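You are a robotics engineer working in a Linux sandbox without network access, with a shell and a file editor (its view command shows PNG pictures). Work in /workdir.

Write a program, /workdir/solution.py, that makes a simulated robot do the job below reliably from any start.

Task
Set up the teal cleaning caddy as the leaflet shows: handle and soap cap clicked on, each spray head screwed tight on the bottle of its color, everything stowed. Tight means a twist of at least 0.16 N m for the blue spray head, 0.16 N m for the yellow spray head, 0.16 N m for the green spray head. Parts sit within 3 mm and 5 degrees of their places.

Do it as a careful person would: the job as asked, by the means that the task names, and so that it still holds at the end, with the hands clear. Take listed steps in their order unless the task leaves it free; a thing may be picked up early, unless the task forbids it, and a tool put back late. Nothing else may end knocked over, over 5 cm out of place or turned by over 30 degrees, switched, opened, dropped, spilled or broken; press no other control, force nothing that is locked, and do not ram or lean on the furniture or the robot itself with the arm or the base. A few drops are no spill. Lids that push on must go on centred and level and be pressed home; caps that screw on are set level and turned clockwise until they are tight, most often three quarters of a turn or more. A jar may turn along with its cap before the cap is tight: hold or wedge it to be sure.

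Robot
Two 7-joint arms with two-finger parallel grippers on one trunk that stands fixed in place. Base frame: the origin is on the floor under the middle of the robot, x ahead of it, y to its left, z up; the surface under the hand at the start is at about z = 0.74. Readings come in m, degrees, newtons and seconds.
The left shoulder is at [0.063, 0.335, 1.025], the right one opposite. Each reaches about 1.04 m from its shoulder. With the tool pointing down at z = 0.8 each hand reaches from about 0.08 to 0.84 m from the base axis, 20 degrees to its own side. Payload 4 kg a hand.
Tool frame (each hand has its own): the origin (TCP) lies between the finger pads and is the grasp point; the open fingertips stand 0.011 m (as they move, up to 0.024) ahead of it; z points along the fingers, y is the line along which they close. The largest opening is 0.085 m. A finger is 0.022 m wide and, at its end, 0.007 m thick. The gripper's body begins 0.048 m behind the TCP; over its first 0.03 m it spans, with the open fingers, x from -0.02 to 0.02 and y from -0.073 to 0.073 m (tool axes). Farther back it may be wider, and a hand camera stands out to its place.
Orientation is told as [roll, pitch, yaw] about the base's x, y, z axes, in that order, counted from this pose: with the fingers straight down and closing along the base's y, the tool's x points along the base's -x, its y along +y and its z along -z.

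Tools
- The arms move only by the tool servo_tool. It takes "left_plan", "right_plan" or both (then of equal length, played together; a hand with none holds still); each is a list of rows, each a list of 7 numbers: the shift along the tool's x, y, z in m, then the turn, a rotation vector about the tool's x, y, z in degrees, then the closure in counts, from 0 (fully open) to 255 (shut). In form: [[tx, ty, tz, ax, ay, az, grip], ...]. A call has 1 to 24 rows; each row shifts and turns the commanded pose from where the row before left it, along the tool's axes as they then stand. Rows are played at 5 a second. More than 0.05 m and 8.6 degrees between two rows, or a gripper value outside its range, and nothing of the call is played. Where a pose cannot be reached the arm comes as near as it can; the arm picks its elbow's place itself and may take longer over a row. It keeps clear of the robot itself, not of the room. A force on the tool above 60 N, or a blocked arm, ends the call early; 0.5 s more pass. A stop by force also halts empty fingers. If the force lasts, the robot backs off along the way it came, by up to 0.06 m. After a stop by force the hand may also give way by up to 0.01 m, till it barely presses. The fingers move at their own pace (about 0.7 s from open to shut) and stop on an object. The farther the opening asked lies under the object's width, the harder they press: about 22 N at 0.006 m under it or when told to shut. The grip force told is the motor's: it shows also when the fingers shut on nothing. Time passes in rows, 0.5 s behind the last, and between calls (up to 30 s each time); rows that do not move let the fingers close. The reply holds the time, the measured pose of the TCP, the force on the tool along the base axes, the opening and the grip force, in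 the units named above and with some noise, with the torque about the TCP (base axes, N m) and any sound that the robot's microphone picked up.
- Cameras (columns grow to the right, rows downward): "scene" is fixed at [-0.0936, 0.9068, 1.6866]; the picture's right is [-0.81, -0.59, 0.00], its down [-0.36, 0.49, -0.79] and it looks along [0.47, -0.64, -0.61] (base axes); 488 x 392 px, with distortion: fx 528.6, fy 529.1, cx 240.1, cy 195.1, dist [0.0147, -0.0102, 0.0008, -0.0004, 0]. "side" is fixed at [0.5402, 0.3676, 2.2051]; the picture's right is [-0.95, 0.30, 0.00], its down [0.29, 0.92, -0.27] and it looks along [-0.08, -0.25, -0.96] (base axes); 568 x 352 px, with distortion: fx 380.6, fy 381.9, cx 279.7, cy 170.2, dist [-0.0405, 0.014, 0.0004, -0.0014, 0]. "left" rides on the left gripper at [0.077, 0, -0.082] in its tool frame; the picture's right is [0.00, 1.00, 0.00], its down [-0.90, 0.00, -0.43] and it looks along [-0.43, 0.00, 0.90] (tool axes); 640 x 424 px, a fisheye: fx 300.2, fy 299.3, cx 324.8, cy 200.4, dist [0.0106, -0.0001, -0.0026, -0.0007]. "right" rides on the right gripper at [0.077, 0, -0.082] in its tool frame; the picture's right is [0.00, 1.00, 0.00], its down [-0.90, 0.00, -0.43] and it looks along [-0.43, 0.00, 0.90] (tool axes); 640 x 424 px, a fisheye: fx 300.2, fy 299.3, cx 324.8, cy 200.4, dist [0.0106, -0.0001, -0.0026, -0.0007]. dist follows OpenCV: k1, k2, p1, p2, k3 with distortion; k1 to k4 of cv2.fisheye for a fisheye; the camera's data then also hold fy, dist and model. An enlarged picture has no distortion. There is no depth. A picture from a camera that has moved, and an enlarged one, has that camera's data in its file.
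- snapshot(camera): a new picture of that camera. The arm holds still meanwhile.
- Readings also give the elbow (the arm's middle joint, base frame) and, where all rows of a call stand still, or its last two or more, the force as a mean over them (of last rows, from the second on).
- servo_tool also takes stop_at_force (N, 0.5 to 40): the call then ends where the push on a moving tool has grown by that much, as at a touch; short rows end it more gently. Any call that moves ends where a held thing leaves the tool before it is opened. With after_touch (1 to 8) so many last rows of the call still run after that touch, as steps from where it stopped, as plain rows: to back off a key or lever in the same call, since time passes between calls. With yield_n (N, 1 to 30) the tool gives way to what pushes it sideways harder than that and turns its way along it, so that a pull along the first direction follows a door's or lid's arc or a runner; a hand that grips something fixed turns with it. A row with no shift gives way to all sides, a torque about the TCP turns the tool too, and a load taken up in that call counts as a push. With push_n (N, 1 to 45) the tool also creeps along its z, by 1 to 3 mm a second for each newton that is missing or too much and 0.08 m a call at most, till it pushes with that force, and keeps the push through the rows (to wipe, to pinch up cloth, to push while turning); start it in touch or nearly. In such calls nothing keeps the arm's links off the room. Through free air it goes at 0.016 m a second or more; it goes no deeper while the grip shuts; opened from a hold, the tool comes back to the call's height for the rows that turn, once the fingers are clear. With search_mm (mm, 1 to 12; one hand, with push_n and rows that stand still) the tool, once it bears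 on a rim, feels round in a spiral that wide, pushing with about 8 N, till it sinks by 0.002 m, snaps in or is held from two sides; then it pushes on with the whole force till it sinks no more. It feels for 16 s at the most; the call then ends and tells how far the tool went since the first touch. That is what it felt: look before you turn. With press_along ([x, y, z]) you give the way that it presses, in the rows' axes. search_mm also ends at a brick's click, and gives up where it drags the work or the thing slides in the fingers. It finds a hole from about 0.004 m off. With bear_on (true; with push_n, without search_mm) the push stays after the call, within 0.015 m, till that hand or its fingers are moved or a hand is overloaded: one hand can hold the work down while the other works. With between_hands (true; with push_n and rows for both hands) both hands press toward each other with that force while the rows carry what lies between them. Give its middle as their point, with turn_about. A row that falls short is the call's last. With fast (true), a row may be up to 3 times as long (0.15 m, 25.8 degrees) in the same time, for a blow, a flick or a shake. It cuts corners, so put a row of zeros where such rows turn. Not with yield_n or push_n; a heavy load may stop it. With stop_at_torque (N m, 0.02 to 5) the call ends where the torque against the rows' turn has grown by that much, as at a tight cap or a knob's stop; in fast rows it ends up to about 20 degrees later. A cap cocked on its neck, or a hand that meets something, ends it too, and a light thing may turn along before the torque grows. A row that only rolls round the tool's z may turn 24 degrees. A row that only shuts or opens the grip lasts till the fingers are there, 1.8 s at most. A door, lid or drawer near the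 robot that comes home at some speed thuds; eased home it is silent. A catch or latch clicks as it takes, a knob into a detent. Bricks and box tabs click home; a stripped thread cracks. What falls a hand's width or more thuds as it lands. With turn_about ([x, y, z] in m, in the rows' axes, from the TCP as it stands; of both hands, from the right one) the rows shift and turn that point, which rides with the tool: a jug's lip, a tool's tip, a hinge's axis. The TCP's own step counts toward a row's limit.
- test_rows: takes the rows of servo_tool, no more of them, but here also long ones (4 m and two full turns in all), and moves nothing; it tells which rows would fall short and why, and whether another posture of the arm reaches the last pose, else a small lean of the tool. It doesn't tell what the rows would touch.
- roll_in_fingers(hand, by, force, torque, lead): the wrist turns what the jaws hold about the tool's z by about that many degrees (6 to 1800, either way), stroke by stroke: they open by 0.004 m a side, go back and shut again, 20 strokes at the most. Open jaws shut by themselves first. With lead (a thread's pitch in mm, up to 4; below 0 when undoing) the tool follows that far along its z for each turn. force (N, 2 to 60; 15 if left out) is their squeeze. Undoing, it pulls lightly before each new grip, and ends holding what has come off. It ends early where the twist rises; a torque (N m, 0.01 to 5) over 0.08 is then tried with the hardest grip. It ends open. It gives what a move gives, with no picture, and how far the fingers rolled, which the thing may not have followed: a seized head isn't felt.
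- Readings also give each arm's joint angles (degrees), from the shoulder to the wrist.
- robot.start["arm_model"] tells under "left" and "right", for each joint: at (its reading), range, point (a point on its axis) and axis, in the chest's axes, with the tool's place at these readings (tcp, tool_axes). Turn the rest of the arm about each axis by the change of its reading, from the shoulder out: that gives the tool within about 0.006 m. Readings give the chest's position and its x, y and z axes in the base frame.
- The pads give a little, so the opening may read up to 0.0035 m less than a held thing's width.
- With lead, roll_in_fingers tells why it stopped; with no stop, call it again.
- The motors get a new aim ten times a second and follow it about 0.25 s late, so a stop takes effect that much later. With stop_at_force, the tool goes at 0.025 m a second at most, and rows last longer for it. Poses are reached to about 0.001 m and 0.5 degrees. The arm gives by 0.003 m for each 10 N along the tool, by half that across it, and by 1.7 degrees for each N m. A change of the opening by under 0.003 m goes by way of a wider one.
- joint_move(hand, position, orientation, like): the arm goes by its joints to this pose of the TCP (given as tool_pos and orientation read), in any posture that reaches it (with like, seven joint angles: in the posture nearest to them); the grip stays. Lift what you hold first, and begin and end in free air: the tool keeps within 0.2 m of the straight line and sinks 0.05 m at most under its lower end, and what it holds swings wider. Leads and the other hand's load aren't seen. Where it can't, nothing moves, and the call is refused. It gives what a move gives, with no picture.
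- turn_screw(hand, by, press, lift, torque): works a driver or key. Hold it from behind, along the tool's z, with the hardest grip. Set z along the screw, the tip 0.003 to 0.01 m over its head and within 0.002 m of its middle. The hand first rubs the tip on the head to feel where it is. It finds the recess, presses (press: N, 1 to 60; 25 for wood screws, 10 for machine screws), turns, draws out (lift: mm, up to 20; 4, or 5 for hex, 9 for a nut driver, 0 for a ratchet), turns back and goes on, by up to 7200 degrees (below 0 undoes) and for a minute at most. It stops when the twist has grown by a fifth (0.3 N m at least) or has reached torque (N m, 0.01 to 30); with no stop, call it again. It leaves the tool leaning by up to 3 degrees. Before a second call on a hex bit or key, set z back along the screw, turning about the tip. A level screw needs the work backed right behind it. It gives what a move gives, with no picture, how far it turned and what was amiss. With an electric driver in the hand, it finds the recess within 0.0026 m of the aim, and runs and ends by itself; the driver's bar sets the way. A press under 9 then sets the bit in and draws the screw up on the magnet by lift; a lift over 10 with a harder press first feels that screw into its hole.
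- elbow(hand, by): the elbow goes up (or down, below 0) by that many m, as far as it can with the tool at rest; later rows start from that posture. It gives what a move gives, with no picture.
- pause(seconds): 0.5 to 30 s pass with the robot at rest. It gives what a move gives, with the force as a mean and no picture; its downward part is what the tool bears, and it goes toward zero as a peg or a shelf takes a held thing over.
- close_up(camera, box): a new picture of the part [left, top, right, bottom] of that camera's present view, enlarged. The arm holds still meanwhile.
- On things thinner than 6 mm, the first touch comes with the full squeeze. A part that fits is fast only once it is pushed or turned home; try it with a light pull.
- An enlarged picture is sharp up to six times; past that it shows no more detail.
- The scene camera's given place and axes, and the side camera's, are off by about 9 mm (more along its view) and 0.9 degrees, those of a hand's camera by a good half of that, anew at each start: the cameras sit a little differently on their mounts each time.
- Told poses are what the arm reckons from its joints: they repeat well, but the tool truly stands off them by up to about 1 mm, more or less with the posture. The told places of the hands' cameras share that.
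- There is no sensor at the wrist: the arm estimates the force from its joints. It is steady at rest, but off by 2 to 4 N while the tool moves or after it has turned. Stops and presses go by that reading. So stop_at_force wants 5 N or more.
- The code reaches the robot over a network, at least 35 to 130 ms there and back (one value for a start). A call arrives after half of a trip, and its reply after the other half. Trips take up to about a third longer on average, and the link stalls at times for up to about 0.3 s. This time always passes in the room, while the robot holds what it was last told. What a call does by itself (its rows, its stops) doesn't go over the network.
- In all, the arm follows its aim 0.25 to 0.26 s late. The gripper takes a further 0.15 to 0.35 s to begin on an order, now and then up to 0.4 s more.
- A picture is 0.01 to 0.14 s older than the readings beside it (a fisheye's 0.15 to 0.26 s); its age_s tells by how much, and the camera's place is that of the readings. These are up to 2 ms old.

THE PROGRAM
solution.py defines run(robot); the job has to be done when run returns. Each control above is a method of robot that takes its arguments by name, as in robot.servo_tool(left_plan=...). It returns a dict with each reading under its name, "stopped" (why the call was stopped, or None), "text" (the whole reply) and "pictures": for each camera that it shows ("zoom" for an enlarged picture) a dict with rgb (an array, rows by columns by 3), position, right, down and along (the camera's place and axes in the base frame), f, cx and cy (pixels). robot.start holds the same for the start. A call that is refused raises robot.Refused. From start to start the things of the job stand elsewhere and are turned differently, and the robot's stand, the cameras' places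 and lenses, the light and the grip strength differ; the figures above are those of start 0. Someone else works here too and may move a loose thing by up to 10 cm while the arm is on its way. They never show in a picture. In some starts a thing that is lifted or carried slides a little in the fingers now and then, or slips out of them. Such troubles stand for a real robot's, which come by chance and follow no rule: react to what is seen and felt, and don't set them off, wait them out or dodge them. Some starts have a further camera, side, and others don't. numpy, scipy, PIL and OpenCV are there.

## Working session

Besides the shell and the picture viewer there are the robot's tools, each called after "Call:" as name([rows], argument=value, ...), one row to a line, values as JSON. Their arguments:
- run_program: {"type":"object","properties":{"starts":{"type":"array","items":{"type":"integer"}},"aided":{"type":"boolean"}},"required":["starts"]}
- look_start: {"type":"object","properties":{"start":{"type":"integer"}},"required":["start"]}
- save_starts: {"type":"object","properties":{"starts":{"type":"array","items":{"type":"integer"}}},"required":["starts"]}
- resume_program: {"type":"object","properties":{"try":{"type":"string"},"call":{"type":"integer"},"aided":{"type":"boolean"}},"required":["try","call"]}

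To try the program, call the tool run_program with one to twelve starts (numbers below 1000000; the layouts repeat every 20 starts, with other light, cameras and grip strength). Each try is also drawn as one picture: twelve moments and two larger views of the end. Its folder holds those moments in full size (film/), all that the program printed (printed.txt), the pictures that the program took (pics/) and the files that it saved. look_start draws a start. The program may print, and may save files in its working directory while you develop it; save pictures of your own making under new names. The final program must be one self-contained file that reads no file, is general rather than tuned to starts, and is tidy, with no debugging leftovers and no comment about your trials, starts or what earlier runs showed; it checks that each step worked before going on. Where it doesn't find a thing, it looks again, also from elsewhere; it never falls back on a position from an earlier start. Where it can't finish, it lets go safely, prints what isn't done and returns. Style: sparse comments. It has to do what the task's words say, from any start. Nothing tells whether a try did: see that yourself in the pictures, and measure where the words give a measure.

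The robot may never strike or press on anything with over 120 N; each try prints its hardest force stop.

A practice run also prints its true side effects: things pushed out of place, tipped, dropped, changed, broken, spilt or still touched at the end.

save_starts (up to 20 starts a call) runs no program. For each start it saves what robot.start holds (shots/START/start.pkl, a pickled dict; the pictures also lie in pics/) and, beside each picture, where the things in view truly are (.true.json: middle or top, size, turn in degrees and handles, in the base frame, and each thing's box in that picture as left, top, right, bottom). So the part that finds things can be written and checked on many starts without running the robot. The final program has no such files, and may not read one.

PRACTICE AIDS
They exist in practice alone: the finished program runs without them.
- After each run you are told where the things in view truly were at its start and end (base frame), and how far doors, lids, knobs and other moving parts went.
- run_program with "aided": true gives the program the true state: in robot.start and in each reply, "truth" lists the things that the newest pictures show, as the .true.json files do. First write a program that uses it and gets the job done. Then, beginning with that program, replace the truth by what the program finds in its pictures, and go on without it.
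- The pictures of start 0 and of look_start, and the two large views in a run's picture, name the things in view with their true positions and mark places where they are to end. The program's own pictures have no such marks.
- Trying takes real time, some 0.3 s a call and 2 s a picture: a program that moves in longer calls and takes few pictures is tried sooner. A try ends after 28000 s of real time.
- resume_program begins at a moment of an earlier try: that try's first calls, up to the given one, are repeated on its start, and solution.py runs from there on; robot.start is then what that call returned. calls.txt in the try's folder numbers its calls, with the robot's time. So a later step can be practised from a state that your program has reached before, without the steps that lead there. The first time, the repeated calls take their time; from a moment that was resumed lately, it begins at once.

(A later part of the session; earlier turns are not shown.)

```bash
cd /workdir && cat src/f_job.py | head -520
```

```text
# ---------------------------------------------------------------- the job

STATIONS = ((0.38, 0.38, 1.13, 130, 0), (0.62, 0.2, 1.13, 130, 12), (0.6, 0.3, 1.12, 20, 0))
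PECKS = [spin(way) @ frame((far, 0, 0)) @ spin(-way) for far, ways in ((0.0018, (0, 180, 60, 240, 120, 300)), (0.0035, (0, 180)))
         for way in ways]
LIGHT_PUSH, FIRM_PUSH, TWIST = 10, 40, 0.18
MOST_TRIES = 7


class Missing(Trouble):
    """A thing has to be sought anew."""

    def __init__(self, thing):
        super().__init__(f"the {thing.name} isn't where it was")
        self.thing = thing


class Job:
    def __init__(self, robot):
        self.robot, self.scene = robot, None
        self.hands = [Hand(robot, name) for name in ("left", "right")]
        self.busy, self.faint, self.hemmed, self.checked = None, set(), set(), False
        self.unvetted = list(PARTS[PARTS.index("dryer box"):])

    # ---- getting about

    def partner(self, hand):
        return self.hands[hand is self.hands[0]]

    def obstacles(self, hand):
        return self.scene.obstacles(hand.load) + [self.partner(hand).body]

    def route(self, hand, goal):
        relief = self.scene.relief(hand.load) if hand.load and not self.scene.lost else None
        return plan_route(hand, hand.within_reach(goal), self.obstacles(hand), relief)

    def travel(self, hand, goal):
        route = self.route(hand, goal)
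        if not route and abs(hand.joints[2]) > 30:
            self.unwind(hand)
            route = self.route(hand, goal)
        if not route:
            raise Trouble(f"no clear way for the {hand.name} hand")
        hand.follow(route)

    def rest(self, hand):
        return hand.station(0.42, 0.52 if hand.side > 0 else max(self.scene.area[2] + 0.07, -0.52), 1.15, 0)

    def unwind(self, hand):
        """Rises as far as the arm will, and goes to rest by the joints, which puts the arm in its usual posture."""
        hand.play(climb(hand, hand.aim, 1.04 - carry(hand.aim, hand.skin)[:, 2].min()))
        hand.aim = hand.pose
        if carry(hand.pose, hand.skin)[:, 2].min() > 0.98:
            hand.swing(self.rest(hand))

    def park(self, hand):
        self.travel(hand, self.rest(hand))
        if abs(hand.joints[2]) > 30:
            hand.swing(self.rest(hand))
        if hand is self.busy:
            self.busy = None

    def call_on(self, hand):
        if self.busy and (self.busy is not hand or abs(hand.joints[2]) > 60):
            self.park(self.busy)
        self.busy = hand

    # ---- looking

    def look(self, hand):
        return self.scene.bound(hand.look())

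    def survey(self):
        views = []
        for hand in self.hands:
            own, way = [View(self.robot.start["pictures"][hand.name], hand)], np.copysign(1, hand.roll)
            for x, y, z, roll, pitch in STATIONS:
                hand.swing(hand.station(x, hand.side * y, z, way * roll, pitch))
                own.append(hand.look())
            find_mount(own)
            views += own
        scene = self.scene = Scene(views)
        caddy = scene.things["caddy"]
        for hand in self.hands:
            hand.swing(hand.station(0.42, 0.45 * hand.side, 1.15, 0))
        for name in SEARCH_ORDER:
            if not scene.seek(name, scene.area, views):
                views += self.look_all_over()
                scene.seek(name, scene.area, views, anyhow=True)
            if name == "caddy" and name not in scene.lost:
                adjust(views, {caddy: resting(caddy)}, [], (3, 2, 2), self.hands)
                scene.seek(name, around(caddy.place, 0.015), views)
            if name == "green head":
                scene.add_racks()

    def look_around(self, spot, count):
        """Views of a spot on the table from different sides, taken by a hand that is free."""
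        target, things, taken, views = np.r_[spot[:2], TABLE + 0.04], self.scene.obstacles(), [], []
        marker = Thing("soap cap", frame(target))
        screens = [thing for thing in things if thing.name != "caddy"]

        def further(choice):
            free = room(choice[1], FULL_OPENING, things, (0,), 0.05)
            return crowding(free - 0.038) + 2 * hidden(choice[1], marker, marker.pose, screens), choice

        for _ in range(count):
            options = []
            for hand, away, bearing in itertools.product(self.hands, (0.16, 0.26, 0.4, 0.55), range(0, 360, 15)):
                tool = facing(target, away, 1.14, bearing)
                alike = sum(max(0, 1 - abs(wrap(bearing - other)) / 80) for other in taken)
                cost = strain(hand, tool, 0) + 3 * away + 4 * alike + 0.7 * (hand is not self.busy) + 4 * bool(hand.load)
                options.append((cost, (hand, tool, bearing)))
            _, choice = cheapest(options, further)
            if not choice:
                raise Trouble("no way to get a look")
            hand, tool, bearing = choice
            self.call_on(hand)
            self.travel(hand, tool)
            taken.append(bearing)
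            views.append(self.look(hand))
        return views

    def look_all_over(self):
        return [view for y in (-0.38, 0, 0.38) for view in self.look_around(np.array([0.55, y]), 2)]

    def find(self, thing):
        """Seeks a thing that isn't where it was, and all else that has moved: nearby first, then all over."""
        scene, spot, given_up = self.scene, thing.middle, self.scene.lost - {thing.name}
        scene.lost.add(thing.name)
        views = self.look_around(spot, 3)
        scene.review(views, [hand.load for hand in self.hands])
        for area in (around(spot, 0.22), scene.area):
            sought = [scene.things[name] for name in SEARCH_ORDER if name in scene.lost - given_up]
            if sought and area is scene.area:
                views += self.look_all_over()
            for other in sought:
                if scene.seek(other.name, area, views, anyhow=True) and other.tilt > 1:
                    scene.seek(other.name, around(other.middle, 0.1), self.look_around(other.middle, 4), anyhow=True)

    def confirm(self, thing, view):
        """Measures a thing, and makes sure that it is about where it was thought to be."""
        before, least = thing.middle, THERE.get(thing.name, 0.3) * (0.6 if thing.name in self.faint else 1)
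        score, count = self.scene.measure(thing, [view], least)
        if score < least and count > 30:
            raise Missing(thing)
        if norm(thing.middle - before) > 0.008:
            raise Trouble(f"the {thing.name} has moved")

    def inspect(self, hand):
        """Shows the load to the other hand's camera, and measures how it sits in the fingers."""
        watcher, load, others = self.partner(hand), hand.load, self.scene.others(hand.load)
        self.call_on(hand)
        tool, eye = plan_showing(hand, watcher, self.scene.relief(load), others, self.scene.walls)
        self.travel(hand, tool)
        try:
            self.travel(watcher, eye)
            hand.held, across, fingers = self.look(hand), watcher.look(), hand.body
        finally:
            self.park(watcher)
        self.check_load(hand)
        adjust([across], {fingers: (hand.pose, (0.0015,) * 3 + (0.01,) * 3)}, [load, *others], (4, 2, 2))
        across.tool = hand.pose @ inv(fingers.pose) @ across.tool
        pose, score = fit_held(load, hand.pads, [hand.held, across], [hand.body, *others])
        if score > 0.25:
            load.pose, hand.grasp = pose, inv(pose) @ hand.pose
        return score

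    def check_load(self, hand, view=None, must_show=False):
        if hand.lost_load():
            raise Trouble(f"the {hand.load.name} slipped out")
        slide = slide_of(hand.load, hand.held, view, self.scene.others(hand.load)) if view else 0
        if (0.003 * must_show if slide is None else slide) > hand.leeway:
            hand.leeway *= 1.5
            raise Trouble(f"the {hand.load.name} has slid")

    # ---- taking and putting

    def take(self, thing, plan):
        if not plan:
            self.hemmed.add(thing.name)
            raise Trouble(f"the {thing.name} is hemmed in")
        hand, grasp, back = plan.hand, inv(thing.pose) @ plan.tool, hover_over(thing, plan.tool)
        self.call_on(hand)
        hand.closure = closure_for(plan.opening)
        self.travel(hand, backed(plan.tool, back))
        self.confirm(thing, self.look(hand))
        hand.play([hand.within_reach(backed(thing.pose @ grasp, back))])
        if hand.feel(thing.pose @ grasp, 10):
            self.hemmed.add(thing.name)
            raise Missing(thing)
        hand.follow([thing.pose @ grasp])
        self.confirm(thing, self.look(hand))
        if gap(thing.pose @ grasp, hand.aim)[0] > 0.0015:
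            hand.move(thing.pose @ grasp)
        hand.pinch(plan.width, 12) if thing.name == "dryer box" else hand.jaws(0)
        if abs(hand.width - plan.width) > 0.004:
            raise Missing(thing)
        off = carry(inv(hand.pose), (thing.pose @ grasp)[:3, 3]) * (1, 0, 1)
        hand.load, hand.grasp, self.checked = thing, plan.grasp @ frame(-off), False
        thing.pose = hand.pose @ inv(hand.grasp)
        self.scene.seats.pop(thing.name, None)
        self.scene.racked.pop(thing.name, None)
        return hand

    def clearings(self, thing):
        scene, place = self.scene, place_of(thing.name)
        if kind(thing.name) not in TOPPLING:
            return scene.clearings(thing)
        goals = seatings(thing, scene.things[place.host])
        return rate_stopovers(self.hands, thing, scene.clearings(thing), goals, place.entry, scene.obstacles(thing))

    def pick_up(self, thing, goals):
        """Takes a thing so that it can go to one of the goals, or else so that it can be set down better."""
        others, fallen = self.scene.obstacles(thing), thing.tilt > 35
        lift = max(0.02, lift_for(carry(thing.pose, thing.shape.skin), others) + 0.008)
        _, plan = plan_move(self.hands, thing, goals, place_of(thing.name).entry, lift, others)
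        hand = self.take(thing, plan or plan_move(self.hands, thing, self.clearings(thing), HOVER, lift, others)[1])
        hand.held, hand.leeway = self.look(hand), 0.0015
        hand.move(raised(hand.aim, lift))
        if fallen:
            hand.move(frame(way_from_under(carry(hand.aim, hand.skin), others)) @ hand.aim)
        return hand

    def goal_for(self, hand, goals, entry):
        options = reachings(hand, hand.grasp, goals, entry)
        return best_goal(options, hand.load, hand.grasp, hand.width, self.scene.obstacles(hand.load))[1]

    def let_go(self, hand):
        thing, hand.load, hand.grasp = hand.load, None, DOWN
        hand.jaws(hand.width + 0.007)
        hand.move(hand.within_reach(backed(hand.aim, hover_over(thing, hand.aim))))

    def release(self, hand, host, seat):
        """Lets go of the load, which sits on the host, and looks whether it stays there."""
        thing, scene = hand.load, self.scene
        scene.seat(thing, host, seat)
        self.let_go(hand)
        view = self.look(hand)
        scene.measure(scene.things["caddy"], [view])
        for bottle in scene.riders(scene.things["caddy"]):
            if kind(bottle.name) == "bottle" and bottle is not thing and not scene.riders(bottle):
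                scene.measure(bottle, [view], 0.45)
        score, count = scene.measure(thing, [view])
        if count > 40 and score < 0.25:
            raise Missing(thing)

    def set_aside(self, hand):
        thing, goal = hand.load, self.goal_for(hand, self.clearings(hand.load), HOVER)
        if goal is None:
            raise Trouble(f"no room to set the {thing.name} down")
        self.call_on(hand)
        self.travel(hand, raised(goal @ hand.grasp, HOVER))
        self.lower(hand)
        self.find(thing)

    def lower(self, hand):
        """Lowers the load until it touches, and leaves it there."""
        hand.feel(raised(hand.aim, TABLE - 0.008 - carry(hand.load.pose, hand.load.shape.corners)[:, 2].min()))
        hand.play([hand.pose])
        self.let_go(hand)

    def put(self, hand, host, seat, entry):
        thing, scene, screws = hand.load, self.scene, kind(hand.load.name) == "head"
        over, near = ((0.006, 0, entry + 0.012), UP * 0.016) if screws else (UP * (entry + HOVER), UP * (entry + 0.006))
        inside = 0.0065 if screws else min(0.015, entry - 0.0025)

        def tool_at(stop):
            return host.pose @ seat @ frame(stop) @ hand.grasp

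        def aim_at(stop):
            view = self.look(hand)
            self.confirm(scene.things["caddy"], view)
            if host.name != "caddy":
                scene.measure(host, [view])
            self.check_load(hand, view, stop is over)
            hand.move(hand.within_reach(tool_at(stop)))

        self.call_on(hand)
        self.travel(hand, tool_at(over))
        aim_at(over)
        if hand.feel(tool_at(near)) and gap(hand.pose, tool_at(near))[0] > 0.01 * screws:
            raise Trouble(f"the {thing.name} met something")
        hand.follow([hand.aim])
        aim_at(near)
        for nudge in [np.eye(4), *PECKS]:
            home = host.pose @ seat @ nudge @ hand.grasp
            if nudge[:2, 3].any():
                hand.play([raised(pose, hand.height_over(pose) + 0.004) for pose in (hand.pose, hand.pose, home, home, home)])
            hand.feel(raised(home, -0.003))
            if hand.height_over(home) < (entry - 0.008 if thing.name == "handle" else inside):
                break
        if hand.height_over(home) >= inside:
            if host.name in scene.seats:
                scene.seat(host, scene.things["caddy"], place_of(host.name).seat)
            raise Trouble(f"the {thing.name} didn't go in")
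        if thing.name in CLICKING:
            self.press_home(hand, home)
        hand.play([raised(home, hand.height_over(home))])
        self.release(hand, host, seat if thing.shape.repeat else place_of(thing.name).seat)

    def press_home(self, hand, home):
        for force in (10, 20, 32):
            if "snap" not in hand.sounds:
                hand.press(raised(home, hand.height_over(home)), force)
        if "snap" in hand.sounds:
            self.scene.fast.add(hand.load.name)

    # ---- the steps

    def make_room(self, name):
        """Sets a part aside that would be hemmed in when its turn comes."""
        thing = self.scene.things[name]
        host, later = self.scene.foresee(thing)
        _, plan = plan_move(self.hands, thing, seatings(thing, host), place_of(name).entry, 0.02, later)
        if not plan or room(plan.tool, plan.opening, later) < 0.005:
            self.set_aside(self.pick_up(thing, []))
        self.unvetted.remove(name)

    def unhem(self, name):
        """Carries the caddy a little way from a part that lies against it, and looks at the part anew."""
        scene = self.scene
        thing, caddy, handle = (scene.things[key] for key in (name, "caddy", "handle"))
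        self.hemmed.remove(name)
        shifts = scene.retreats(thing) if "handle" in scene.fast & set(scene.seats) else []
        plan = shifts and plan_move(self.hands, handle, [(0, handle.pose)], 0, 0, scene.obstacles(handle))[1]
        shifts = [frame(shift) for shift in shifts if plan and plan.hand.reaches(frame(shift + 0.01 * UP) @ plan.tool)]
        if shifts:
            seat, hand = scene.seats["handle"][1], self.take(handle, plan)
            start, end = hand.aim, shifts[0] @ hand.aim
            for pose in (raised(start, 0.006), raised(end, 0.006), end):
                hand.move(pose, 0.006)
            scene.shift(caddy, shifts[0] @ caddy.pose)
            self.release(hand, caddy, seat)
        self.find(thing)

    def straighten(self, name):
        """Stands a part up that leans in its well, where it would jam if it were lifted."""
        thing = self.scene.things[name]
        upright = self.scene.righted(thing)
        motion = upright @ inv(thing.pose)
        hand = self.take(thing, plan_move(self.hands, thing, [(0, upright)], 0, 0, self.scene.obstacles(thing))[1])
        hand.move(motion @ hand.aim, 0.004)
        self.lower(hand)
        self.find(thing)

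    def fit(self, name):
        scene, place = self.scene, place_of(name)
        thing, host = scene.things[name], scene.things[place.host]
        hand = next((hand for hand in self.hands if hand.load is thing), None)
        again, found = bool(hand), thing.pose
        hand = hand or self.pick_up(thing, seatings(thing, host))
        twisted = thing.shape.repeat and abs(found[:3, 0] @ thing.pose[:3, 0]) < 0.99
        if again or twisted or lean_of(found) > 5 or name == "handle":
            self.inspect(hand)
        goal = self.goal_for(hand, seatings(thing, host), place.entry)
        if goal is None:
            self.set_aside(hand)
        else:
            self.put(hand, host, inv(host.pose) @ goal, place.entry)

    def click(self, name):
        """Presses a part that sits in its place. One that bears the hardest push without sinking is home."""
        scene, thing = self.scene, self.scene.things[name]
        host, seat = scene.seats[name]
        hand = self.take(thing, plan_move(self.hands, thing, seatings(thing, host), 0, 0, scene.obstacles(thing))[1])
        self.press_home(hand, hand.aim)
        hand.play([hand.pose])
        scene.fast.add(name)
        self.release(hand, host, seat)

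    def stroke(self, hand, axis, start, end, force, **options):
        """Turns the head about the axis, bearing down on it. Tells whether the twist stopped it."""
        turns = np.linspace(start, end, int(abs(end - start) / (15 if options.get("fast") else 3)) + 2)
        sinking = THREAD_PITCH / 360 * (0 < force < FIRM_PUSH)
        poses = [hand.pressing(raised(axis, sinking * (turn - start)) @ spin(turn) @ hand.grasp, force) for turn in turns]
        if gap(hand.aim, poses[0])[0] > 0.001:
            poses = glide(hand.aim, poses[0], stride=0.008) + poses
        stopped = hand.play(poses + poses[-1:], **options)
        self.check_load(hand)
        return "torque" in (stopped or "")

    def tighten(self, name):
        """Works the head like a ratchet: pressed down, the bottle stands; lifted, it turns back with the head.
        The head is tight when it has sunk by the thread's depth and bears the twist."""
        scene, place = self.scene, place_of(name)
        head, bottle = scene.things[name], scene.things[place.host]
        plan, (low, high) = plan_turning(self.hands, head, bottle, scene.obstacles(head))[1] or (None, (0, 0))
        hand, touch = self.take(head, plan), (bottle.pose @ place.seat)[2, 3]
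        well = scene.things["caddy"].pose @ place_of(bottle.name).seat
        outward, last = np.clip(0, low, high), np.clip(0, low, max(low, high - 45))

        def turn(end, force=0, rise=0.0, **options):
            axis = raised(bottle.pose, head.place[2] - bottle.place[2] + rise) @ spin(-90)
            return self.stroke(hand, axis, nozzle_turn(head, bottle), end, force, **options)

        def wind_to(end):
            height = head.place[2]
            scene.shift(bottle, well)
            turn(end, rise=0.004, fast=True)
            head.pose = raised(head.pose, height - head.place[2])

        worth_it = high - low >= 60 or abs(nozzle_turn(head, bottle) - outward) < 10
        turn(high if worth_it else outward, fast=True)
        owed, push, tight = 840, FIRM_PUSH, False
        for _ in range(80 * worth_it):
            depth, now = touch - head.place[2], nozzle_turn(head, bottle)
            if owed <= 0:
                wind_to(min(high, last + 45))
                turn(nozzle_turn(head, bottle), push)
                tight = turn(last, push, stop_at_torque=TWIST) and depth > 0.8 * THREAD_DEPTH
                owed, push = 150, push + 2
                if tight or push > FIRM_PUSH + 8:
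                    break
            elif now - low < min(45, (high - low) / 2):
                wind_to(high)
            else:
                end = max(low, now - max(owed, 30))
                turn(end, LIGHT_PUSH if owed > 400 and depth < THREAD_DEPTH / 2 else push, fast=True)
                owed -= now - end + 1
        if tight:
            scene.fast.add(name)
            turn(last, FIRM_PUSH, fast=True)
            turn(last)
        if abs(nozzle_turn(head, bottle) - outward) > 3:
            wind_to(outward)
        turn(outward)
        self.release(hand, bottle, raised(place.seat, max(head.place[2] - touch, -THREAD_DEPTH)) @ spin(outward - 90))

    def check(self, name):
        """Looks the finished caddy over from all sides."""
        self.scene.review(self.look_around(self.scene.things[name].place, 4), [])
        self.checked = True

    def search_for(self, name):
        self.find(self.scene.things[name])

    def steps_left(self):
        scene = self.scene
        if not scene.seats:
            yield from ((self.make_room, name) for name in self.unvetted if not {"caddy", name} & scene.lost)
        for name in ("caddy", *PARTS):
            if name in scene.lost:
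                yield self.search_for, name
            elif name == "caddy":
                continue
            elif name in self.hemmed:
                yield self.unhem, name
            elif name not in scene.seats:
                held = any(hand.load is scene.things[name] for hand in self.hands)
                yield self.fit if held or scene.righted(scene.things[name]) is None else self.straighten, name
            elif name not in scene.fast and (name in CLICKING or kind(name) == "head"):
                yield self.click if name in CLICKING else self.tighten, name
        if not self.checked:
            yield self.check, "caddy"

    def can_begin(self, step, name):
        if step in (self.make_room, self.search_for, self.check):
            return True
        host = place_of(name).host
        return not {"caddy", host} & self.scene.lost and (host == "caddy" or host in self.scene.seats)

    def recover(self, step, trouble):
        """Gets the hand free, and seeks what has gone missing."""
        hand = self.busy
        if hand:
            hand.aim, thing = hand.pose, hand.load
            if thing and (hand.lost_load() or step not in (self.fit, self.make_room)):
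                hand.load, hand.grasp, trouble = None, DOWN, Missing(thing)
            if hand.load:
                lift = lift_for(carry(hand.pose, hand.skin), self.obstacles(hand), 0.015)
                hand.move(hand.within_reach(raised(hand.pose, lift + 0.03 * (lift > 0))))
            else:
                if hand.squeeze > 3:
                    hand.jaws(hand.width + 0.012)
                if room(hand.pose, hand.width, self.obstacles(hand), (0,), 0.06) < 0.06:
                    hand.move(hand.within_reach(backed(hand.pose, 0.06)))
        if isinstance(trouble, Missing):
            thing, before = trouble.thing, trouble.thing.middle
            self.find(thing)
            if norm(thing.middle - before) < 0.003:
                self.faint.add(thing.name)

    def empty_hands(self, but=None):
        for hand in self.hands:
            if hand.load and hand.load.name != but:
                with contextlib.suppress(Trouble):
                    self.set_aside(hand)
                if hand.load:
                    self.lower(hand)

    def work(self):
        """Tries each step a few times. Tells whether any worked."""
        tries, before = collections.Counter(), len(self.scene.seats) + len(self.scene.fast)
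        while step := next((s for s in self.steps_left() if tries[s] < MOST_TRIES and self.can_begin(*s)), None):
            tries[step] += {self.fit: 1, self.search_for: 4, self.unhem: 3}.get(step[0], 2)
            try:
                self.empty_hands(but=step[0] == self.fit and step[1])
                step[0](step[1])
            except Trouble as trouble:
                with contextlib.suppress(Trouble):
                    self.recover(step[0], trouble)
            for hand in self.hands:
                if "pop" in hand.sounds:
                    self.scene.fast -= set(CLICKING)
                hand.sounds = ""
        return len(self.scene.seats) + len(self.scene.fast) > before

    def run(self):
        try:
            self.survey()
            for _ in range(3):  # what was hemmed in may be free once the rest is stowed
                if not self.work():
                    break
            self.empty_hands()
            for hand in self.hands:
                self.park(hand)
        except Trouble as trouble:
            print(f"Stopped: {trouble}.")
```

```bash
cd /workdir && sed -n 520,530p src/f_job.py; cat src/c_hand.py
```

```text
            print(f"Stopped: {trouble}.")
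        left = [name for _, name in self.steps_left() if name != "caddy"] if self.scene else PARTS
        print(f"Not done: {', '.join(left)}." if left else "The caddy is set up.")


def run(robot):
    Job(robot).run()


# ---------------------------------------------------------------- the hands

UPPER_ARM, FOREARM, WRIST = 0.4207, 0.3145, 0.3095
FULL_OPENING, MOST_ROLL = 0.085, 150


class Trouble(Exception):
    """A step didn't work."""


def glide(start, goal, stride=0.04, swing=8):
    """Poses in row-sized steps, along a straight line and the short way round."""
    (lean_a, yaw_a), (lean_b, yaw_b) = lean_and_yaw(start @ DOWN), lean_and_yaw(goal @ DOWN)
    shift, lean, turn = goal[:3, 3] - start[:3, 3], lean_b - lean_a, wrap(yaw_b - yaw_a)
    count = int(max(norm(shift) / stride, np.hypot(turn, norm(lean)) / swing)) + 1
    return [frame(start[:3, 3] + f * shift, lean_a + f * lean) @ spin(yaw_a + f * turn) @ DOWN
            for f in np.arange(1, count + 1) / count]


def closure_for(opening):
    return int(np.clip(round(255 * (1 - opening / FULL_OPENING)), 0, 255))


class Hand:
    """One arm. The grasp is the tool's pose in the frame of the load, if there is one."""

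    def __init__(self, robot, name):
        self.robot, self.name, self.side = robot, name, 1 if name == "left" else -1
        joints = robot.start["arm_model"][name]["point"]
        self.shoulder = np.add(robot.start["chest position"], (*joints[0][:2], joints[1][2]))
        self.mount, self.table = np.eye(4), None
        self.load, self.grasp, self.held, self.leeway = None, DOWN, None, 0
        self.closure, self.sounds = 0, ""
        self.read(robot.start)
        self.aim = self.pose

    def read(self, reply):
        own = {key[len(self.name) + 1:]: value for key, value in reply.items() if key.startswith(self.name)}
        self.pose = frame(own["tool_pos"])
        self.pose[:3, :3] = Rotation.from_euler("xyz", own["orientation"], degrees=True).as_matrix() @ DOWN[:3, :3]
        self.width, self.elbow, self.joints = own["grip_width"], np.array(own["elbow"]), own["joint angles"]
        self.roll, self.squeeze = -self.side * self.joints[6], own["grasp_force"]
        self.sounds += str(reply.get("heard") or "")
        if self.load:
            self.load.pose = self.pose @ inv(self.grasp)

    @property
    def body(self):
        return Thing("hand", self.pose, gripper_shape(round(self.width * 1000)))

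    @property
    def skin(self):
        """Points all over the hand and its load, in the tool's frame."""
        own = gripper_shape(round(1000 * min(max(self.width, FULL_OPENING * (1 - self.closure / 255)), FULL_OPENING))).skin
        return np.r_[own, carry(inv(self.grasp), self.load.shape.skin)] if self.load else own

    @property
    def pads(self):
        return self.pose @ frame(UP * (finger_reach(self.width) - 0.008))

    def lost_load(self):
        return self.width < 0.003 or self.squeeze < 2

    def height_over(self, pose):
        return self.pose[2, 3] - pose[2, 3]

    def bearing(self, pose):
        return bearing_of(pose[:3, 3] - self.shoulder)

    def forearm(self, wrist):
        """The forearm's frame at the wrist, with the elbow up: x under it, y level, z along it."""
        length, along = norm(wrist - self.shoulder), unit(wrist - self.shoulder)
        side, lead = unit(np.array([-along[1], along[0], 0])), (length ** 2 + FOREARM ** 2 - UPPER_ARM ** 2) / (2 * length)
        under, slope = np.cross(side, along), np.arccos(np.clip(lead / FOREARM, -1, 1))
        c, s = np.cos(slope), np.sin(slope)
        return np.r_[np.c_[c * under - s * along, side, c * along + s * under, wrist], [[0, 0, 0, 1]]]

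    def posture(self, pose):
        """How far the wrist is from the shoulder, and how it is bent, rolled and swivelled."""
        wrist = carry(pose, -WRIST * UP)
        turn = self.forearm(wrist)[:3, :3].T @ pose[:3, :3]
        return norm(wrist - self.shoulder), lean_of(turn), bearing_of(turn[2]), bearing_of(turn[:, 2])

    def slack(self, pose):
        """How far the pose lies within reach, in m, whatever its roll."""
        length, bend, _, swivel = self.posture(pose)
        wrist = min(113 - bend, bend - 15, 135 - abs(swivel))
        return min(0.726 - length, length - 0.27, wrist / 400, self.side * pose[1, 3] + 0.26)

    def reaches(self, pose):
        return self.slack(pose) >= 0 and abs(self.posture(pose)[2]) <= MOST_ROLL

    def within_reach(self, pose):
        """The pose, leant and then shifted as far as the arm needs."""
        inward = unit((self.shoulder - pose[:3, 3]) * (1, 1, 0))
        for pull, way in itertools.product(np.arange(0, 0.45, 0.005), (1, -1)):
            lean = min(pull, 0.12)
            near = turned(pose, way * np.degrees(lean / WRIST) * np.cross(UP, inward), pose[:3, 3])
            near[:3, 3] += way * (pull - lean) * inward
            if self.slack(near) >= 0:
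                return near
        return pose

    def glide_round(self, start, goal, stride=0.04):
        """Glides with the wrist's angles changing evenly, which keeps them in range, and the wrist going
        straight, but no closer to the shoulder than it has to."""
        a, b = (np.r_[carry(pose, -WRIST * UP) - self.shoulder, self.posture(pose)[1:]] for pose in (start, goal))
        a[4] = self.roll + wrap(a[4] - self.roll)
        count = int(max(norm(b[:3] - a[:3]), norm(b[3:] - a[3:]) / 175) / stride) + 1
        lengths, poses = np.minimum(np.linspace(norm(a[:3]), norm(b[:3]), count + 1), 0.38), []
        for (*wrist, bend, roll, swivel), least in zip(np.linspace(a, b, count + 1), lengths):
            forearm = self.forearm(self.shoulder + unit(np.array(wrist)) * max(norm(wrist), least))
            poses.append(forearm @ spin(swivel) @ frame(turn=(0, bend, 0)) @ spin(180 - roll) @ frame(UP * WRIST))
        return poses[1:-1] + [goal]

    def station(self, x, y, z, roll, pitch=0):
        heading = frame((x, y, z), (0, 0, self.bearing(frame((x, y, z)))))
        return heading @ frame(turn=(0, -pitch, 0)) @ spin(180 + roll) @ DOWN

    def pressing(self, pose, force):
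        """The aim at which the springy arm, held up at the pose, presses straight down with that force."""
        push, along, place = -force * UP, pose[:3, 2], pose[:3, 3]
        shift, turn = 0.0002 * (push + (push @ along) * along), 0
        for joint, stiffness in ((self.shoulder, 1600), (self.elbow, 1600), (place - WRIST * along, 500)):
            bend = np.cross(place - joint, push) / stiffness
            shift, turn = shift + np.cross(bend, place - joint), turn + bend
        return frame(shift) @ turned(pose, np.degrees(turn), place)

    def rows(self, poses):
        steps = [inv(last) @ pose for last, pose in zip([self.aim, *poses], poses)]
        return {f"{self.name}_plan": [[*map(float, step[:3, 3]), *map(float, turn_of(step)), self.closure] for step in steps]}

    def can_follow(self, poses):
        try:
            verdict = self.robot.test_rows(**self.rows(poses[::-(len(poses) // 24 + 1)][::-1]))["text"]
        except self.robot.Refused:
            return False
        shortfalls = re.findall(r"short by ([\d.]+) m and ([\d.]+) degrees", verdict)
        return all(float(shift) < 0.008 and float(turn) < 3 for shift, turn in shortfalls)

    def play(self, poses, **options):
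        """Takes the aim through the poses. Tells what stopped it, if anything."""
        steps = []
        for last, pose in zip([self.aim, *poses], poses):
            shift, turn = gap(last, pose)
            steps += [pose] if shift < 0.049 and turn < (25 if options.get("fast") else 8.5) else glide(last, pose, swing=6)
        for batch in (steps[i:i + 24] for i in range(0, len(steps), 24)):
            try:
                reply = self.robot.servo_tool(**self.rows(batch), **options)
            except self.robot.Refused as refusal:
                raise Trouble(str(refusal)) from None
            self.read(reply)
            self.aim = self.pose if reply["stopped"] else batch[-1]
            if reply["stopped"]:
                return reply["stopped"]
        return None

    def follow(self, poses):
        """Moves through free air, and makes sure that the tool gets there."""
        goal = poses[-1]
        for _ in range(3):
            stopped = self.play(poses + [goal] * 2)
            if stopped:
                raise Trouble(stopped)
            shift, turn = gap(self.pose, goal)
            if shift < 0.001 and turn < 0.35:
                return
            self.aim, poses = self.pose, glide(self.pose, goal)
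        if shift > 0.003 or turn > 1.5:
            raise Trouble(f"the {self.name} hand fell short by {shift:.3f} m and {turn:.0f} degrees")

    def move(self, goal, stride=0.02):
        self.follow(glide(self.aim, goal, stride=stride))

    def swing(self, goal):
        """Goes by the joints, into the posture with the elbow up."""
        like = [-self.side * self.bearing(goal), 10, 0, 85, 0, 90, -self.side * self.posture(goal)[2]]
        angles = Rotation.from_matrix((goal @ DOWN)[:3, :3]).as_euler("xyz", degrees=True)
        try:
            self.read(self.robot.joint_move(hand=self.name, position=goal[:3, 3].tolist(), orientation=angles.tolist(),
                                            like=list(map(float, like))))
            self.aim = goal if gap(self.pose, goal)[0] < 0.002 else self.pose
        except self.robot.Refused:
            self.follow(self.glide_round(self.aim, goal))

    def feel(self, goal, force=8):
        """Moves slowly until it touches something. Tells whether it did."""
        return bool(self.play(glide(self.aim, goal, stride=0.005) + [goal], stop_at_force=force))

    def press(self, pose, force):
        aim = self.pressing(pose, force)
        return self.play(glide(self.aim, aim, stride=0.007) + [aim])

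    def jaws(self, opening):
        self.closure = closure_for(opening)
        self.play([self.aim] * 3)

    def pinch(self, width, force):
        """Grips a thing that would crush, with about that force."""
        under = 0.0025
        for _ in range(3):
            self.jaws(width - 0.0007 - under)
            if abs(self.squeeze - force) < 0.25 * force:
                break
            under *= np.clip(force / max(self.squeeze, 1), 0.5, 1.5)

    def look(self):
        return View(self.robot.snapshot(camera=self.name)["pictures"][self.name], self)
```

```bash
cd /workdir && cat src/d_plan.py
```

```text
# ---------------------------------------------------------------- grasps and routes

def from_above(height, cost=0.0, shift=0, turn=0):
    """A grip: a frame at the fingertips, with z back toward the hand and y along the jaws, and its cost."""
    return [(spin(turn) @ frame((shift / 1000, 0, height / 1000)), cost)]


def from_side(height, depth, turns=(0,), rolls=(0, 180), cost=1.5):
    side = frame((-depth / 1000, 0, height / 1000), (0, 90, 0))
    return [(spin(turn) @ side @ spin(roll), cost) for turn in turns for roll in rolls]


GRIPS = {
    "handle": from_above(139) + from_above(139, 1, 36) + from_above(139, 1, -36) + from_side(151.5, 4.5, (90,), (90, -90)),
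    "bottle": from_above(117) + from_side(128, 11) + from_side(75, 13, cost=1.8) + from_side(25, 13, cost=4),
    "head": (from_above(28) + from_above(28, turn=180) + from_side(40, 5) + from_side(47, -15, (180,))
             + from_side(53, 7, (90, -90), cost=4) + from_side(9, 9, (90, -90), cost=4)
             + from_side(-45, 4, (60, 90, 120, -60, -90, -120), cost=9)),
    "box": (from_above(75) + from_above(85, 0.3) + from_above(76, 0.2, 18) + from_above(76, 0.2, -18)
            + from_above(78, 0.8, turn=90) + from_above(86, 1.1, turn=90) + from_side(80, -15) + from_side(80, 8, (90,))
            + from_side(30, 8, (90,), cost=4)),
    "eraser": (from_above(74, turn=90) + from_above(74, 0.2) + from_above(83, 0.3, turn=90) + from_above(82, 0.6, 12, 90)
               + from_above(82, 0.6, -12, 90) + from_side(78, 6) + from_side(78, -5, (90,)) + from_side(25, 6, cost=4)),
    "soap": from_above(55) + from_above(90, 0.3) + from_side(68, 11) + from_side(20, 11, cost=4),
    "cap": from_above(4) + from_side(14, 8) + from_side(10, 8, rolls=(90, -90), cost=4),
    "roll": from_above(72) + from_above(81, 0.3) + from_side(80, 11) + from_side(25, 11, cost=4),
    "brush": from_above(60) + from_above(80, 0.4) + from_side(74, 11) + from_side(20, 9, cost=4),
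}
PITCHES = range(-56, 57, 8)
NOZZLE_SWING = 115
HOVER = 0.025
CARRYING, ROAMING = (0.83, 0.865, 0.9, 0.93, 0.96, 1.03), (0.955, 1.03, 0.92, 0.89, 0.86)

Place = collections.namedtuple("Place", "host seat entry")
Plan = collections.namedtuple("Plan", "hand tool grasp width opening")


def kind(name):
    return name.split()[-1]


def place_of(name):
    """Where a part belongs: on what, at which pose on that, and how far above this pose it first meets it."""
    if kind(name) == "head":
        return Place(name.replace("head", "bottle"), frame(UP * 0.127), 0.109)
    if name == "soap cap":
        return Place("soap", frame(UP * 0.090), 0.012)
    x, y = {**ROUND_WELLS, **SQUARE_WELLS}[name][:2]
    return Place("caddy", frame((x / 1000, y / 1000, FLOOR)), 0.056 if name == "handle" else DECK - FLOOR)


def seatings(thing, host):
    """The poses at which the thing may be set in its place, each with a cost."""
    seat = host.pose @ place_of(thing.name).seat
    if kind(thing.name) == "head":
        return [((nozzle / 150) ** 2, seat @ spin(nozzle - 90)) for nozzle in range(-105, 106, 15)]
    return [(0, seat @ spin(turn)) for turn in range(0, 360, thing.shape.repeat or 15)]


def grasp_on(shape, grip, pitch):
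    """The tool's pose in the thing's frame, and the thing's width between the pads."""
    skin, lean = carry(inv(grip), shape.skin), np.radians(pitch)
    bite = min(0.016, skin[:, 2].max() / 2)
    tips = frame(UP * (bite * np.cos(lean) + 0.008 * abs(np.sin(lean)))) @ DOWN @ frame(turn=(0, pitch, 0)) @ frame(UP * bite)
    x, y, z = carry(inv(tips), skin[skin[:, 2] > 0.002]).T
    between = np.sort(y[(abs(x) < 0.011) & (abs(z + 0.0185) < 0.0185)])
    between = min(np.split(between, np.flatnonzero(np.diff(between) > 0.02) + 1), key=lambda part: abs(part.mean()))
    width = np.ptp(between)
    return grip @ tips @ frame((0, between.min() + width / 2, -finger_reach(width))), width


def hand_skin(opening):
    return gripper_shape(round(1000 * min(opening, FULL_OPENING))).skin


def way_out(tool):
    """The way along which an open hand leaves a thing: upward, as far as the lean of the jaws allows."""
    jaws = tool[:3, 1]
    return -tool[:3, 2] if abs(jaws[2]) > 0.7 else unit(UP - jaws[2] * jaws)


def backed(tool, by):
    return frame(by * way_out(tool)) @ tool


def hover_over(thing, tool):
    """How far the hand backs from the pose until its fingertips are clear of the thing."""
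    return ((carry(thing.pose, thing.shape.corners) - carry(tool, UP * 0.024)) @ way_out(tool)).max() + HOVER


def lift_for(points, things, wanted=0.002):
    """How far the points have to rise to be free of the things."""
    return next((rise for rise in np.arange(0, 0.13, 0.004) if clearance(points + UP * rise, things, wanted) >= wanted), 0.13)


def room(tool, opening, things, backs=(0, 0.025, 0.05, 0.085, 0.12, 0.16), enough=0.012):
    """How much room the hand has at that pose and on its way to it."""
    for back in backs:
        enough = clearance(carry(backed(tool, back), hand_skin(opening)), things, enough) if enough > 0 else enough
    return enough


def crowding(free):
    return np.inf if free < 0.0005 else 3 * (1 - free / 0.012) ** 3 + 0.3 * (1 - free / 0.012)


def strain(hand, tool, rise):
    """The cost of reaching a pose and the one that far above it."""
    lean = angle_between(tool[:3, 2], -UP)
    if lean > 100:
        return np.inf
    slack, roll = min(hand.slack(tool), hand.slack(raised(tool, rise))), abs(hand.posture(tool)[2])
    if slack < 0.002 or roll > MOST_ROLL:
        return np.inf
    wrist = (roll / MOST_ROLL) ** 6 + (roll / 400) ** 2 + lean / 120 + (lean / 50) ** 2
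    return max(0, 1 - slack / 0.03) ** 2 + wrist + 2 * max(0, -hand.side * tool[1, 3]) + 3 * tool[2, 1] ** 2


def hidden(tool, thing, pose, others):
    """The share of the thing at that pose which the others hide from the hand's camera."""
    points, eye = carry(pose, thing.shape.points[:40]), carry(tool, CAMERA)
    return (cast(eye, points, others)[0] < norm(points - eye, axis=1) - 0.002).mean()


def cheapest(options, further):
    """The best of the options (cost, choice), with the dearer part of the cost worked out only as needed."""
    best = np.inf, None
    for cost, choice in sorted(options, key=lambda option: option[0]):
        if cost >= best[0]:
            break
        more, result = further(choice)
        best = min(best, (cost + more, result), key=lambda option: option[0])
    return best


def reachings(hand, grasp, goals, entry):
    return [(cost + strain(hand, goal @ grasp, entry + 0.012), goal) for cost, goal in goals]


def best_goal(options, thing, grasp, width, others):
    def further(goal):
        above = raised(goal, 0.03)
        return crowding(room(goal @ grasp, width + 0.002, others)) + hidden(above @ grasp, thing, above, others), goal

    return cheapest(options, further)


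def plan_move(hands, thing, goals, entry, lift, others):
    """Chooses the hand and the grasp that take a thing best to one of the goals. Gives the cost with them."""
    yields = kind(thing.name) == "head" and thing.tilt < 5  # a hanging head turns into line with the jaws
    turns = (0, 12, -12, 24, -24, 35, -35) if yields else np.arange(0, 360, thing.shape.repeat or 15)

    def take(tool, width):
        cost, opening = min((crowding(room(tool, width + play, others)) + cost, min(width + play, FULL_OPENING))
                            for play, cost in ((0.03, 0), (0.012, 0.3)))
        if room(tool, opening, [thing], enough=0.001) < 0.001:
            return np.inf, None
        return cost + hidden(backed(tool, 0.04), thing, thing.pose, others), (tool, opening)

    def complete(choice):
        hand, grasp, width, starts, ends, least = choice
        first, start = cheapest(starts, lambda tool: take(tool, width))
        if not start:
            return np.inf, None
        return first + best_goal(ends, thing, grasp, width, others)[0] - least, Plan(hand, start[0], grasp, width, start[1])

    options = []
    for (grip, cost), pitch in itertools.product(GRIPS[kind(thing.name)], PITCHES):
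        grasp, width = grasp_on(thing.shape, grip, pitch)
        tools = [thing.pose @ spin(turn) @ grasp for turn in turns]
        for hand in hands if width < FULL_OPENING - 0.003 else ():
            starts = [(strain(hand, tool, max(lift, 0.04)) + yields * (turn / 25) ** 2, tool) for turn, tool in zip(turns, tools)]
            least = min(cost for cost, _ in starts)
            if np.isfinite(least):
                ends = reachings(hand, grasp, goals, entry)
                least += min((cost for cost, _ in ends), default=np.inf)
                options.append((cost + least, (hand, grasp, width, starts, ends, least)))
    return cheapest(options, complete)


def rate_stopovers(hands, thing, stopovers, goals, entry, others):
    """Adds to the cost of each pose on the table that of taking the thing on from there to one of the goals."""
    grasps = []
    for (grip, cost), pitch, hand in itertools.product(GRIPS[kind(thing.name)], PITCHES, hands):
        grasp, width = grasp_on(thing.shape, grip, pitch)
        if cost < 5 and width < FULL_OPENING - 0.003 and abs(grip[2, 2]) < 0.5:
            grasps.append((hand, grasp, best_goal(reachings(hand, grasp, goals, entry), thing, grasp, width, others)[0]))

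    def onward(pose):
        tools = [(hand, pose @ spin(turn) @ grasp, cost) for hand, grasp, cost in grasps if np.isfinite(cost)
                 for turn in range(0, 360, thing.shape.repeat)]
        return min([60] + [strain(hand, tool, 0.04) + cost for hand, tool, cost in tools
                           if tool[2, 2] < -0.6 and abs(tool[2, 1]) < 0.3])

    return [(cost + onward(pose), pose) for cost, pose in stopovers]


def way_from_under(points, things):
    """The least level shift after which nothing hangs over the points."""
    wanted = min(clearance(points, things, 0.004), 0.004) - 0.0005
    for length, way in ((0, 0), *itertools.product(np.arange(0.015, 0.11, 0.015), range(0, 360, 30))):
        shift = length * spin(way)[:3, 0]
        stops = itertools.chain(shift + np.outer(np.arange(0.008, 0.2, 0.008), UP), np.linspace(0 * shift, shift, 10))
        if all(clearance(points + stop, things, 0.004) >= wanted for stop in stops):
            return shift
    return np.zeros(3)


def nozzle_turn(head, bottle):
    """How far the nozzle points away from outward, anticlockwise."""
    return wrap(bearing_of((inv(bottle.pose) @ head.pose)[:, 0]) + 90)


def plan_turning(hands, head, bottle, others):
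    """Chooses the grasp that lets the head swing widest about its bottle. Gives it with the swing's ends."""
    now, body = nozzle_turn(head, bottle), head.shape.skin[head.shape.skin[:, 2] > -0.015]
    beside = [thing for thing in others if thing is not bottle]

    def swing(hand, grasp, clear):
        ends = []
        for step in (-5, 5):
            end = now
            while abs(end + step) <= max(NOZZLE_SWING, abs(end)):
                pose = head.pose @ spin(end + step - now)
                if not (hand.reaches(raised(pose @ grasp, 0.005)) and clear(pose)):
                    break
                end += step
            ends.append(end)
        return 60 / (ends[1] - ends[0] + 1) * 4 + max(ends[0], -ends[1], 0) / 20, ends

    def complete(choice):
        hand, grasp, width, least = choice
        points = np.r_[body, carry(grasp, hand_skin(width))] - 0.006 * UP
        cost, ends = swing(hand, grasp, lambda pose: clearance(carry(pose, points), beside, 0.003) >= 0.003)
        plan = Plan(hand, head.pose @ grasp, grasp, width, width + 0.016)
        return cost - least + crowding(room(plan.tool, plan.opening, others)), (plan, ends)

    options = []
    for hand, turn, pitch in itertools.product(hands, (0, 180), PITCHES):
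        grasp, width = grasp_on(head.shape, frame(UP * 0.0205) @ spin(turn), pitch)  # the fingertips bear on the collar
        tool = head.pose @ grasp
        if np.isfinite(strain(hand, tool, 0.04)):
            least = swing(hand, grasp, lambda pose: True)[0]
            options.append((least + abs(pitch) / 30 + 2 * max(0, -hand.side * tool[1, 3]), (hand, grasp, width, least)))
    return cheapest(options, complete)


def facing(target, away, height, bearing):
    """The pose at which the camera looks at the target, along that bearing and from that far off."""
    eye = np.r_[(target - away * spin(bearing)[:3, 0])[:2], height]
    lean = frame(turn=(0, 20 - angle_between(target - eye, -UP), 0))
    return frame(eye, (0, 0, bearing)) @ lean @ DOWN @ frame(-CAMERA)


class Relief:
    """How high one has to stay over each spot of the table, and how risky a fall would be there."""

    def __init__(self, things, area):
        points, self.area = np.concatenate([carry(thing.pose, thing.shape.skin) for thing in things]), area
        heights = np.full((300, 400), TABLE, np.float32)
        np.maximum.at(heights, self.cells(points), points[:, 2])
        self.heights = cv2.dilate(heights, cv2.getStructuringElement(cv2.MORPH_ELLIPSE, (13, 13))) + 0.027

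    @staticmethod
    def cells(points):
        return tuple(np.moveaxis(np.clip((points[..., :2] + (0.1, 1)) / 0.005, 0, (299, 399)).astype(int), -1, 0))

    def rise(self, points):
        return (self.heights[self.cells(points)] - points[..., 2]).max(-1)

    def fall(self, points):
        """How far a thing would fall; near the table's edge that counts as more."""
        (near, far, right, left), (x, y, _) = self.area, points.mean(-2).T
        inside = np.min([x - near, far - x, y - right, left - y], axis=0)
        return points[..., 2].min(-1) - TABLE + 2 * np.maximum(0.12 - inside, 0)


def plan_showing(hand, watcher, relief, others, walls):
    """Where to hold the load, low and upright, and from where the other hand sees it free along the jaws."""
    load, body, options = hand.load, hand.skin[::3], []
    turns = [spin(turn) @ hand.grasp for turn in range(0, 360, 10)] + [hand.station(0.48, 0, 1, 30)]
    for x, y, turn in itertools.product((0.42, 0.48, 0.55), np.arange(-0.05, 0.32, 0.06), turns):
        tool = turn.copy()
        tool[:2, 3] += (x, y * hand.side) - carry(turn @ inv(hand.grasp), load.shape.middle)[:2]
        tool = raised(tool, relief.rise(carry(tool, body)) + 0.005)
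        pose = tool @ inv(hand.grasp)
        cost = strain(hand, tool, 0) + 8 * (1 - abs(tool[1, 1])) + 12 * (turn is turns[-1]) + 3 * gap(hand.aim, tool)[0]
        options.append((cost + 20 * relief.fall(carry(pose, load.shape.corners)), (tool, pose)))

    def sight(pose, eye):
        cluttered = np.isfinite(cast(carry(eye, CAMERA), carry(pose, load.shape.points[:40]), others)[0]).mean()
        return 4 * cluttered + crowding(room(eye, FULL_OPENING, [*others, walls], (0,), 0.037) - 0.025), eye

    def further(choice):
        middle = carry(choice[1], load.shape.middle)
        eyes = [(above, facing(middle, 0.32, middle[2] + above, 90 * hand.side)) for above in (0.1, 0.15, 0.2, 0.25, 0.3)]
        cost, eye = cheapest([(strain(watcher, eye, 0) + 8 * above, eye) for above, eye in eyes], lambda eye: sight(choice[1], eye))
        return cost, (choice[0], eye)

    choice = cheapest(options, further)[1]
    if not choice:
        raise Trouble(f"no room to look at the {load.name}")
    return choice


def spread(poses, points):
    return np.einsum("nij,pj->npi", poses[:, :3, :3], points, optimize=True) + poses[:, None, :3, 3]


def climb(hand, pose, rise):
    return [hand.within_reach(raised(pose, by)) for by in np.linspace(0, max(rise, 0), int(max(rise, 0) / 0.035) + 2)[1:]]


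def low_ways(hand, goal, relief):
    """Ways that keep the load close over what stands on the table, bent round tall things; the lowest first."""
    shift, turn = gap(hand.aim, goal)
    straight = np.array([hand.aim, *hand.glide_round(hand.aim, goal, max(shift, turn / 175, 0.01) / 40)])
    aside, share = np.cross(UP, goal[:3, 3] - hand.aim[:3, 3]), np.linspace(0, 1, len(straight))
    body, load = spread(straight, hand.skin[::3]), spread(straight @ inv(hand.grasp), hand.load.shape.corners)
    turns, ways = [gap(a, b)[1] / 220 for a, b in zip(straight, straight[1:])], []
    bulges = itertools.product((-0.22, -0.16, -0.11, -0.07, -0.035, 0.035, 0.07, 0.11, 0.16, 0.22), (0.3, 0.5, 0.7))
    for bulge, peak in ((0, 0.5), *bulges):
        if abs(bulge) <= norm(aside):
            offsets = np.outer(np.sin(np.interp(share, (0, peak, 1), (0, np.pi / 2, np.pi))), aside) * bulge / (norm(aside) + 1e-9)
            steps = np.maximum(norm(np.diff(straight[:, :2, 3] + offsets[:, :2], axis=0), axis=1), turns)
            along, heights = np.r_[0, np.cumsum(steps)], straight[:, 2, 3] + relief.rise(body + offsets[:, None])
            heights[[0, -1]] = np.maximum(heights, straight[:, 2, 3])[[0, -1]]
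            offsets[:, 2] = (heights - 2 * abs(along - along[:, None])).max(1) - straight[:, 2, 3]
            poses = straight.copy()
            poses[:, :3, 3] += offsets
            ways.append(((relief.fall(load + offsets[:, None])[1:] + 0.03) @ steps, poses, steps))
    for _, poses, steps in sorted(ways, key=lambda way: way[0]):
        rows = np.cumsum(np.hypot(steps, np.diff(poses[:, 2, 3]))) // 0.03
        across = [*poses[1:-1][np.diff(rows) > 0], poses[-1]]
        if min(map(hand.slack, across)) > -0.02:
            down = climb(hand, goal, poses[-1, 2, 3] - goal[2, 3])[-2::-1]
            yield climb(hand, hand.aim, poses[0, 2, 3] - hand.aim[2, 3]), [*map(hand.within_reach, across)], down + [goal]


def level_ways(hand, goal, heights):
    """Ways that go up, across at one height, and down."""
    body = hand.skin
    for height in heights:
        def up(pose):
            return climb(hand, pose, height - carry(pose, body)[:, 2].min())

        first, last = up(hand.aim), up(goal)[::-1]
        yield first, [up(pose)[-1] for pose in hand.glide_round(first[-1], last[0])], last[1:] + [goal]


def plan_route(hand, goal, things, relief=None):
    """The first way to the goal that is clear and that the arm can follow, else the one with the most room.
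    A load goes no higher than it has to, so that it wouldn't fall far."""
    body, best = hand.skin, (0.07, None)
    low = itertools.islice(low_ways(hand, goal, relief), 5) if hand.load and relief else ()
    for legs in itertools.chain(low, level_ways(hand, goal, CARRYING if hand.load else ROAMING)):
        spare, last = 1, hand.aim
        for leg, margin in zip(legs, (0.008, 0.022, 0.008)):
            for pose in leg:
                for between in glide(last, pose, stride=0.015, swing=4) if spare > best[0] else ():
                    wanted = min(margin, 0.4 * gap(between, hand.aim)[0], 0.4 * gap(between, goal)[0])
                    if wanted > 0.002:
                        spare = min(spare, clearance(carry(between, body), things, wanted) / wanted)
                last = pose
        route = [pose for leg in legs for pose in leg + leg[-1:]][:-1]
        if spare > best[0] + 0.05 and hand.can_follow(route):
            best = spare, route
        if best[0] > 0.95:
            break
    return best[1]
```

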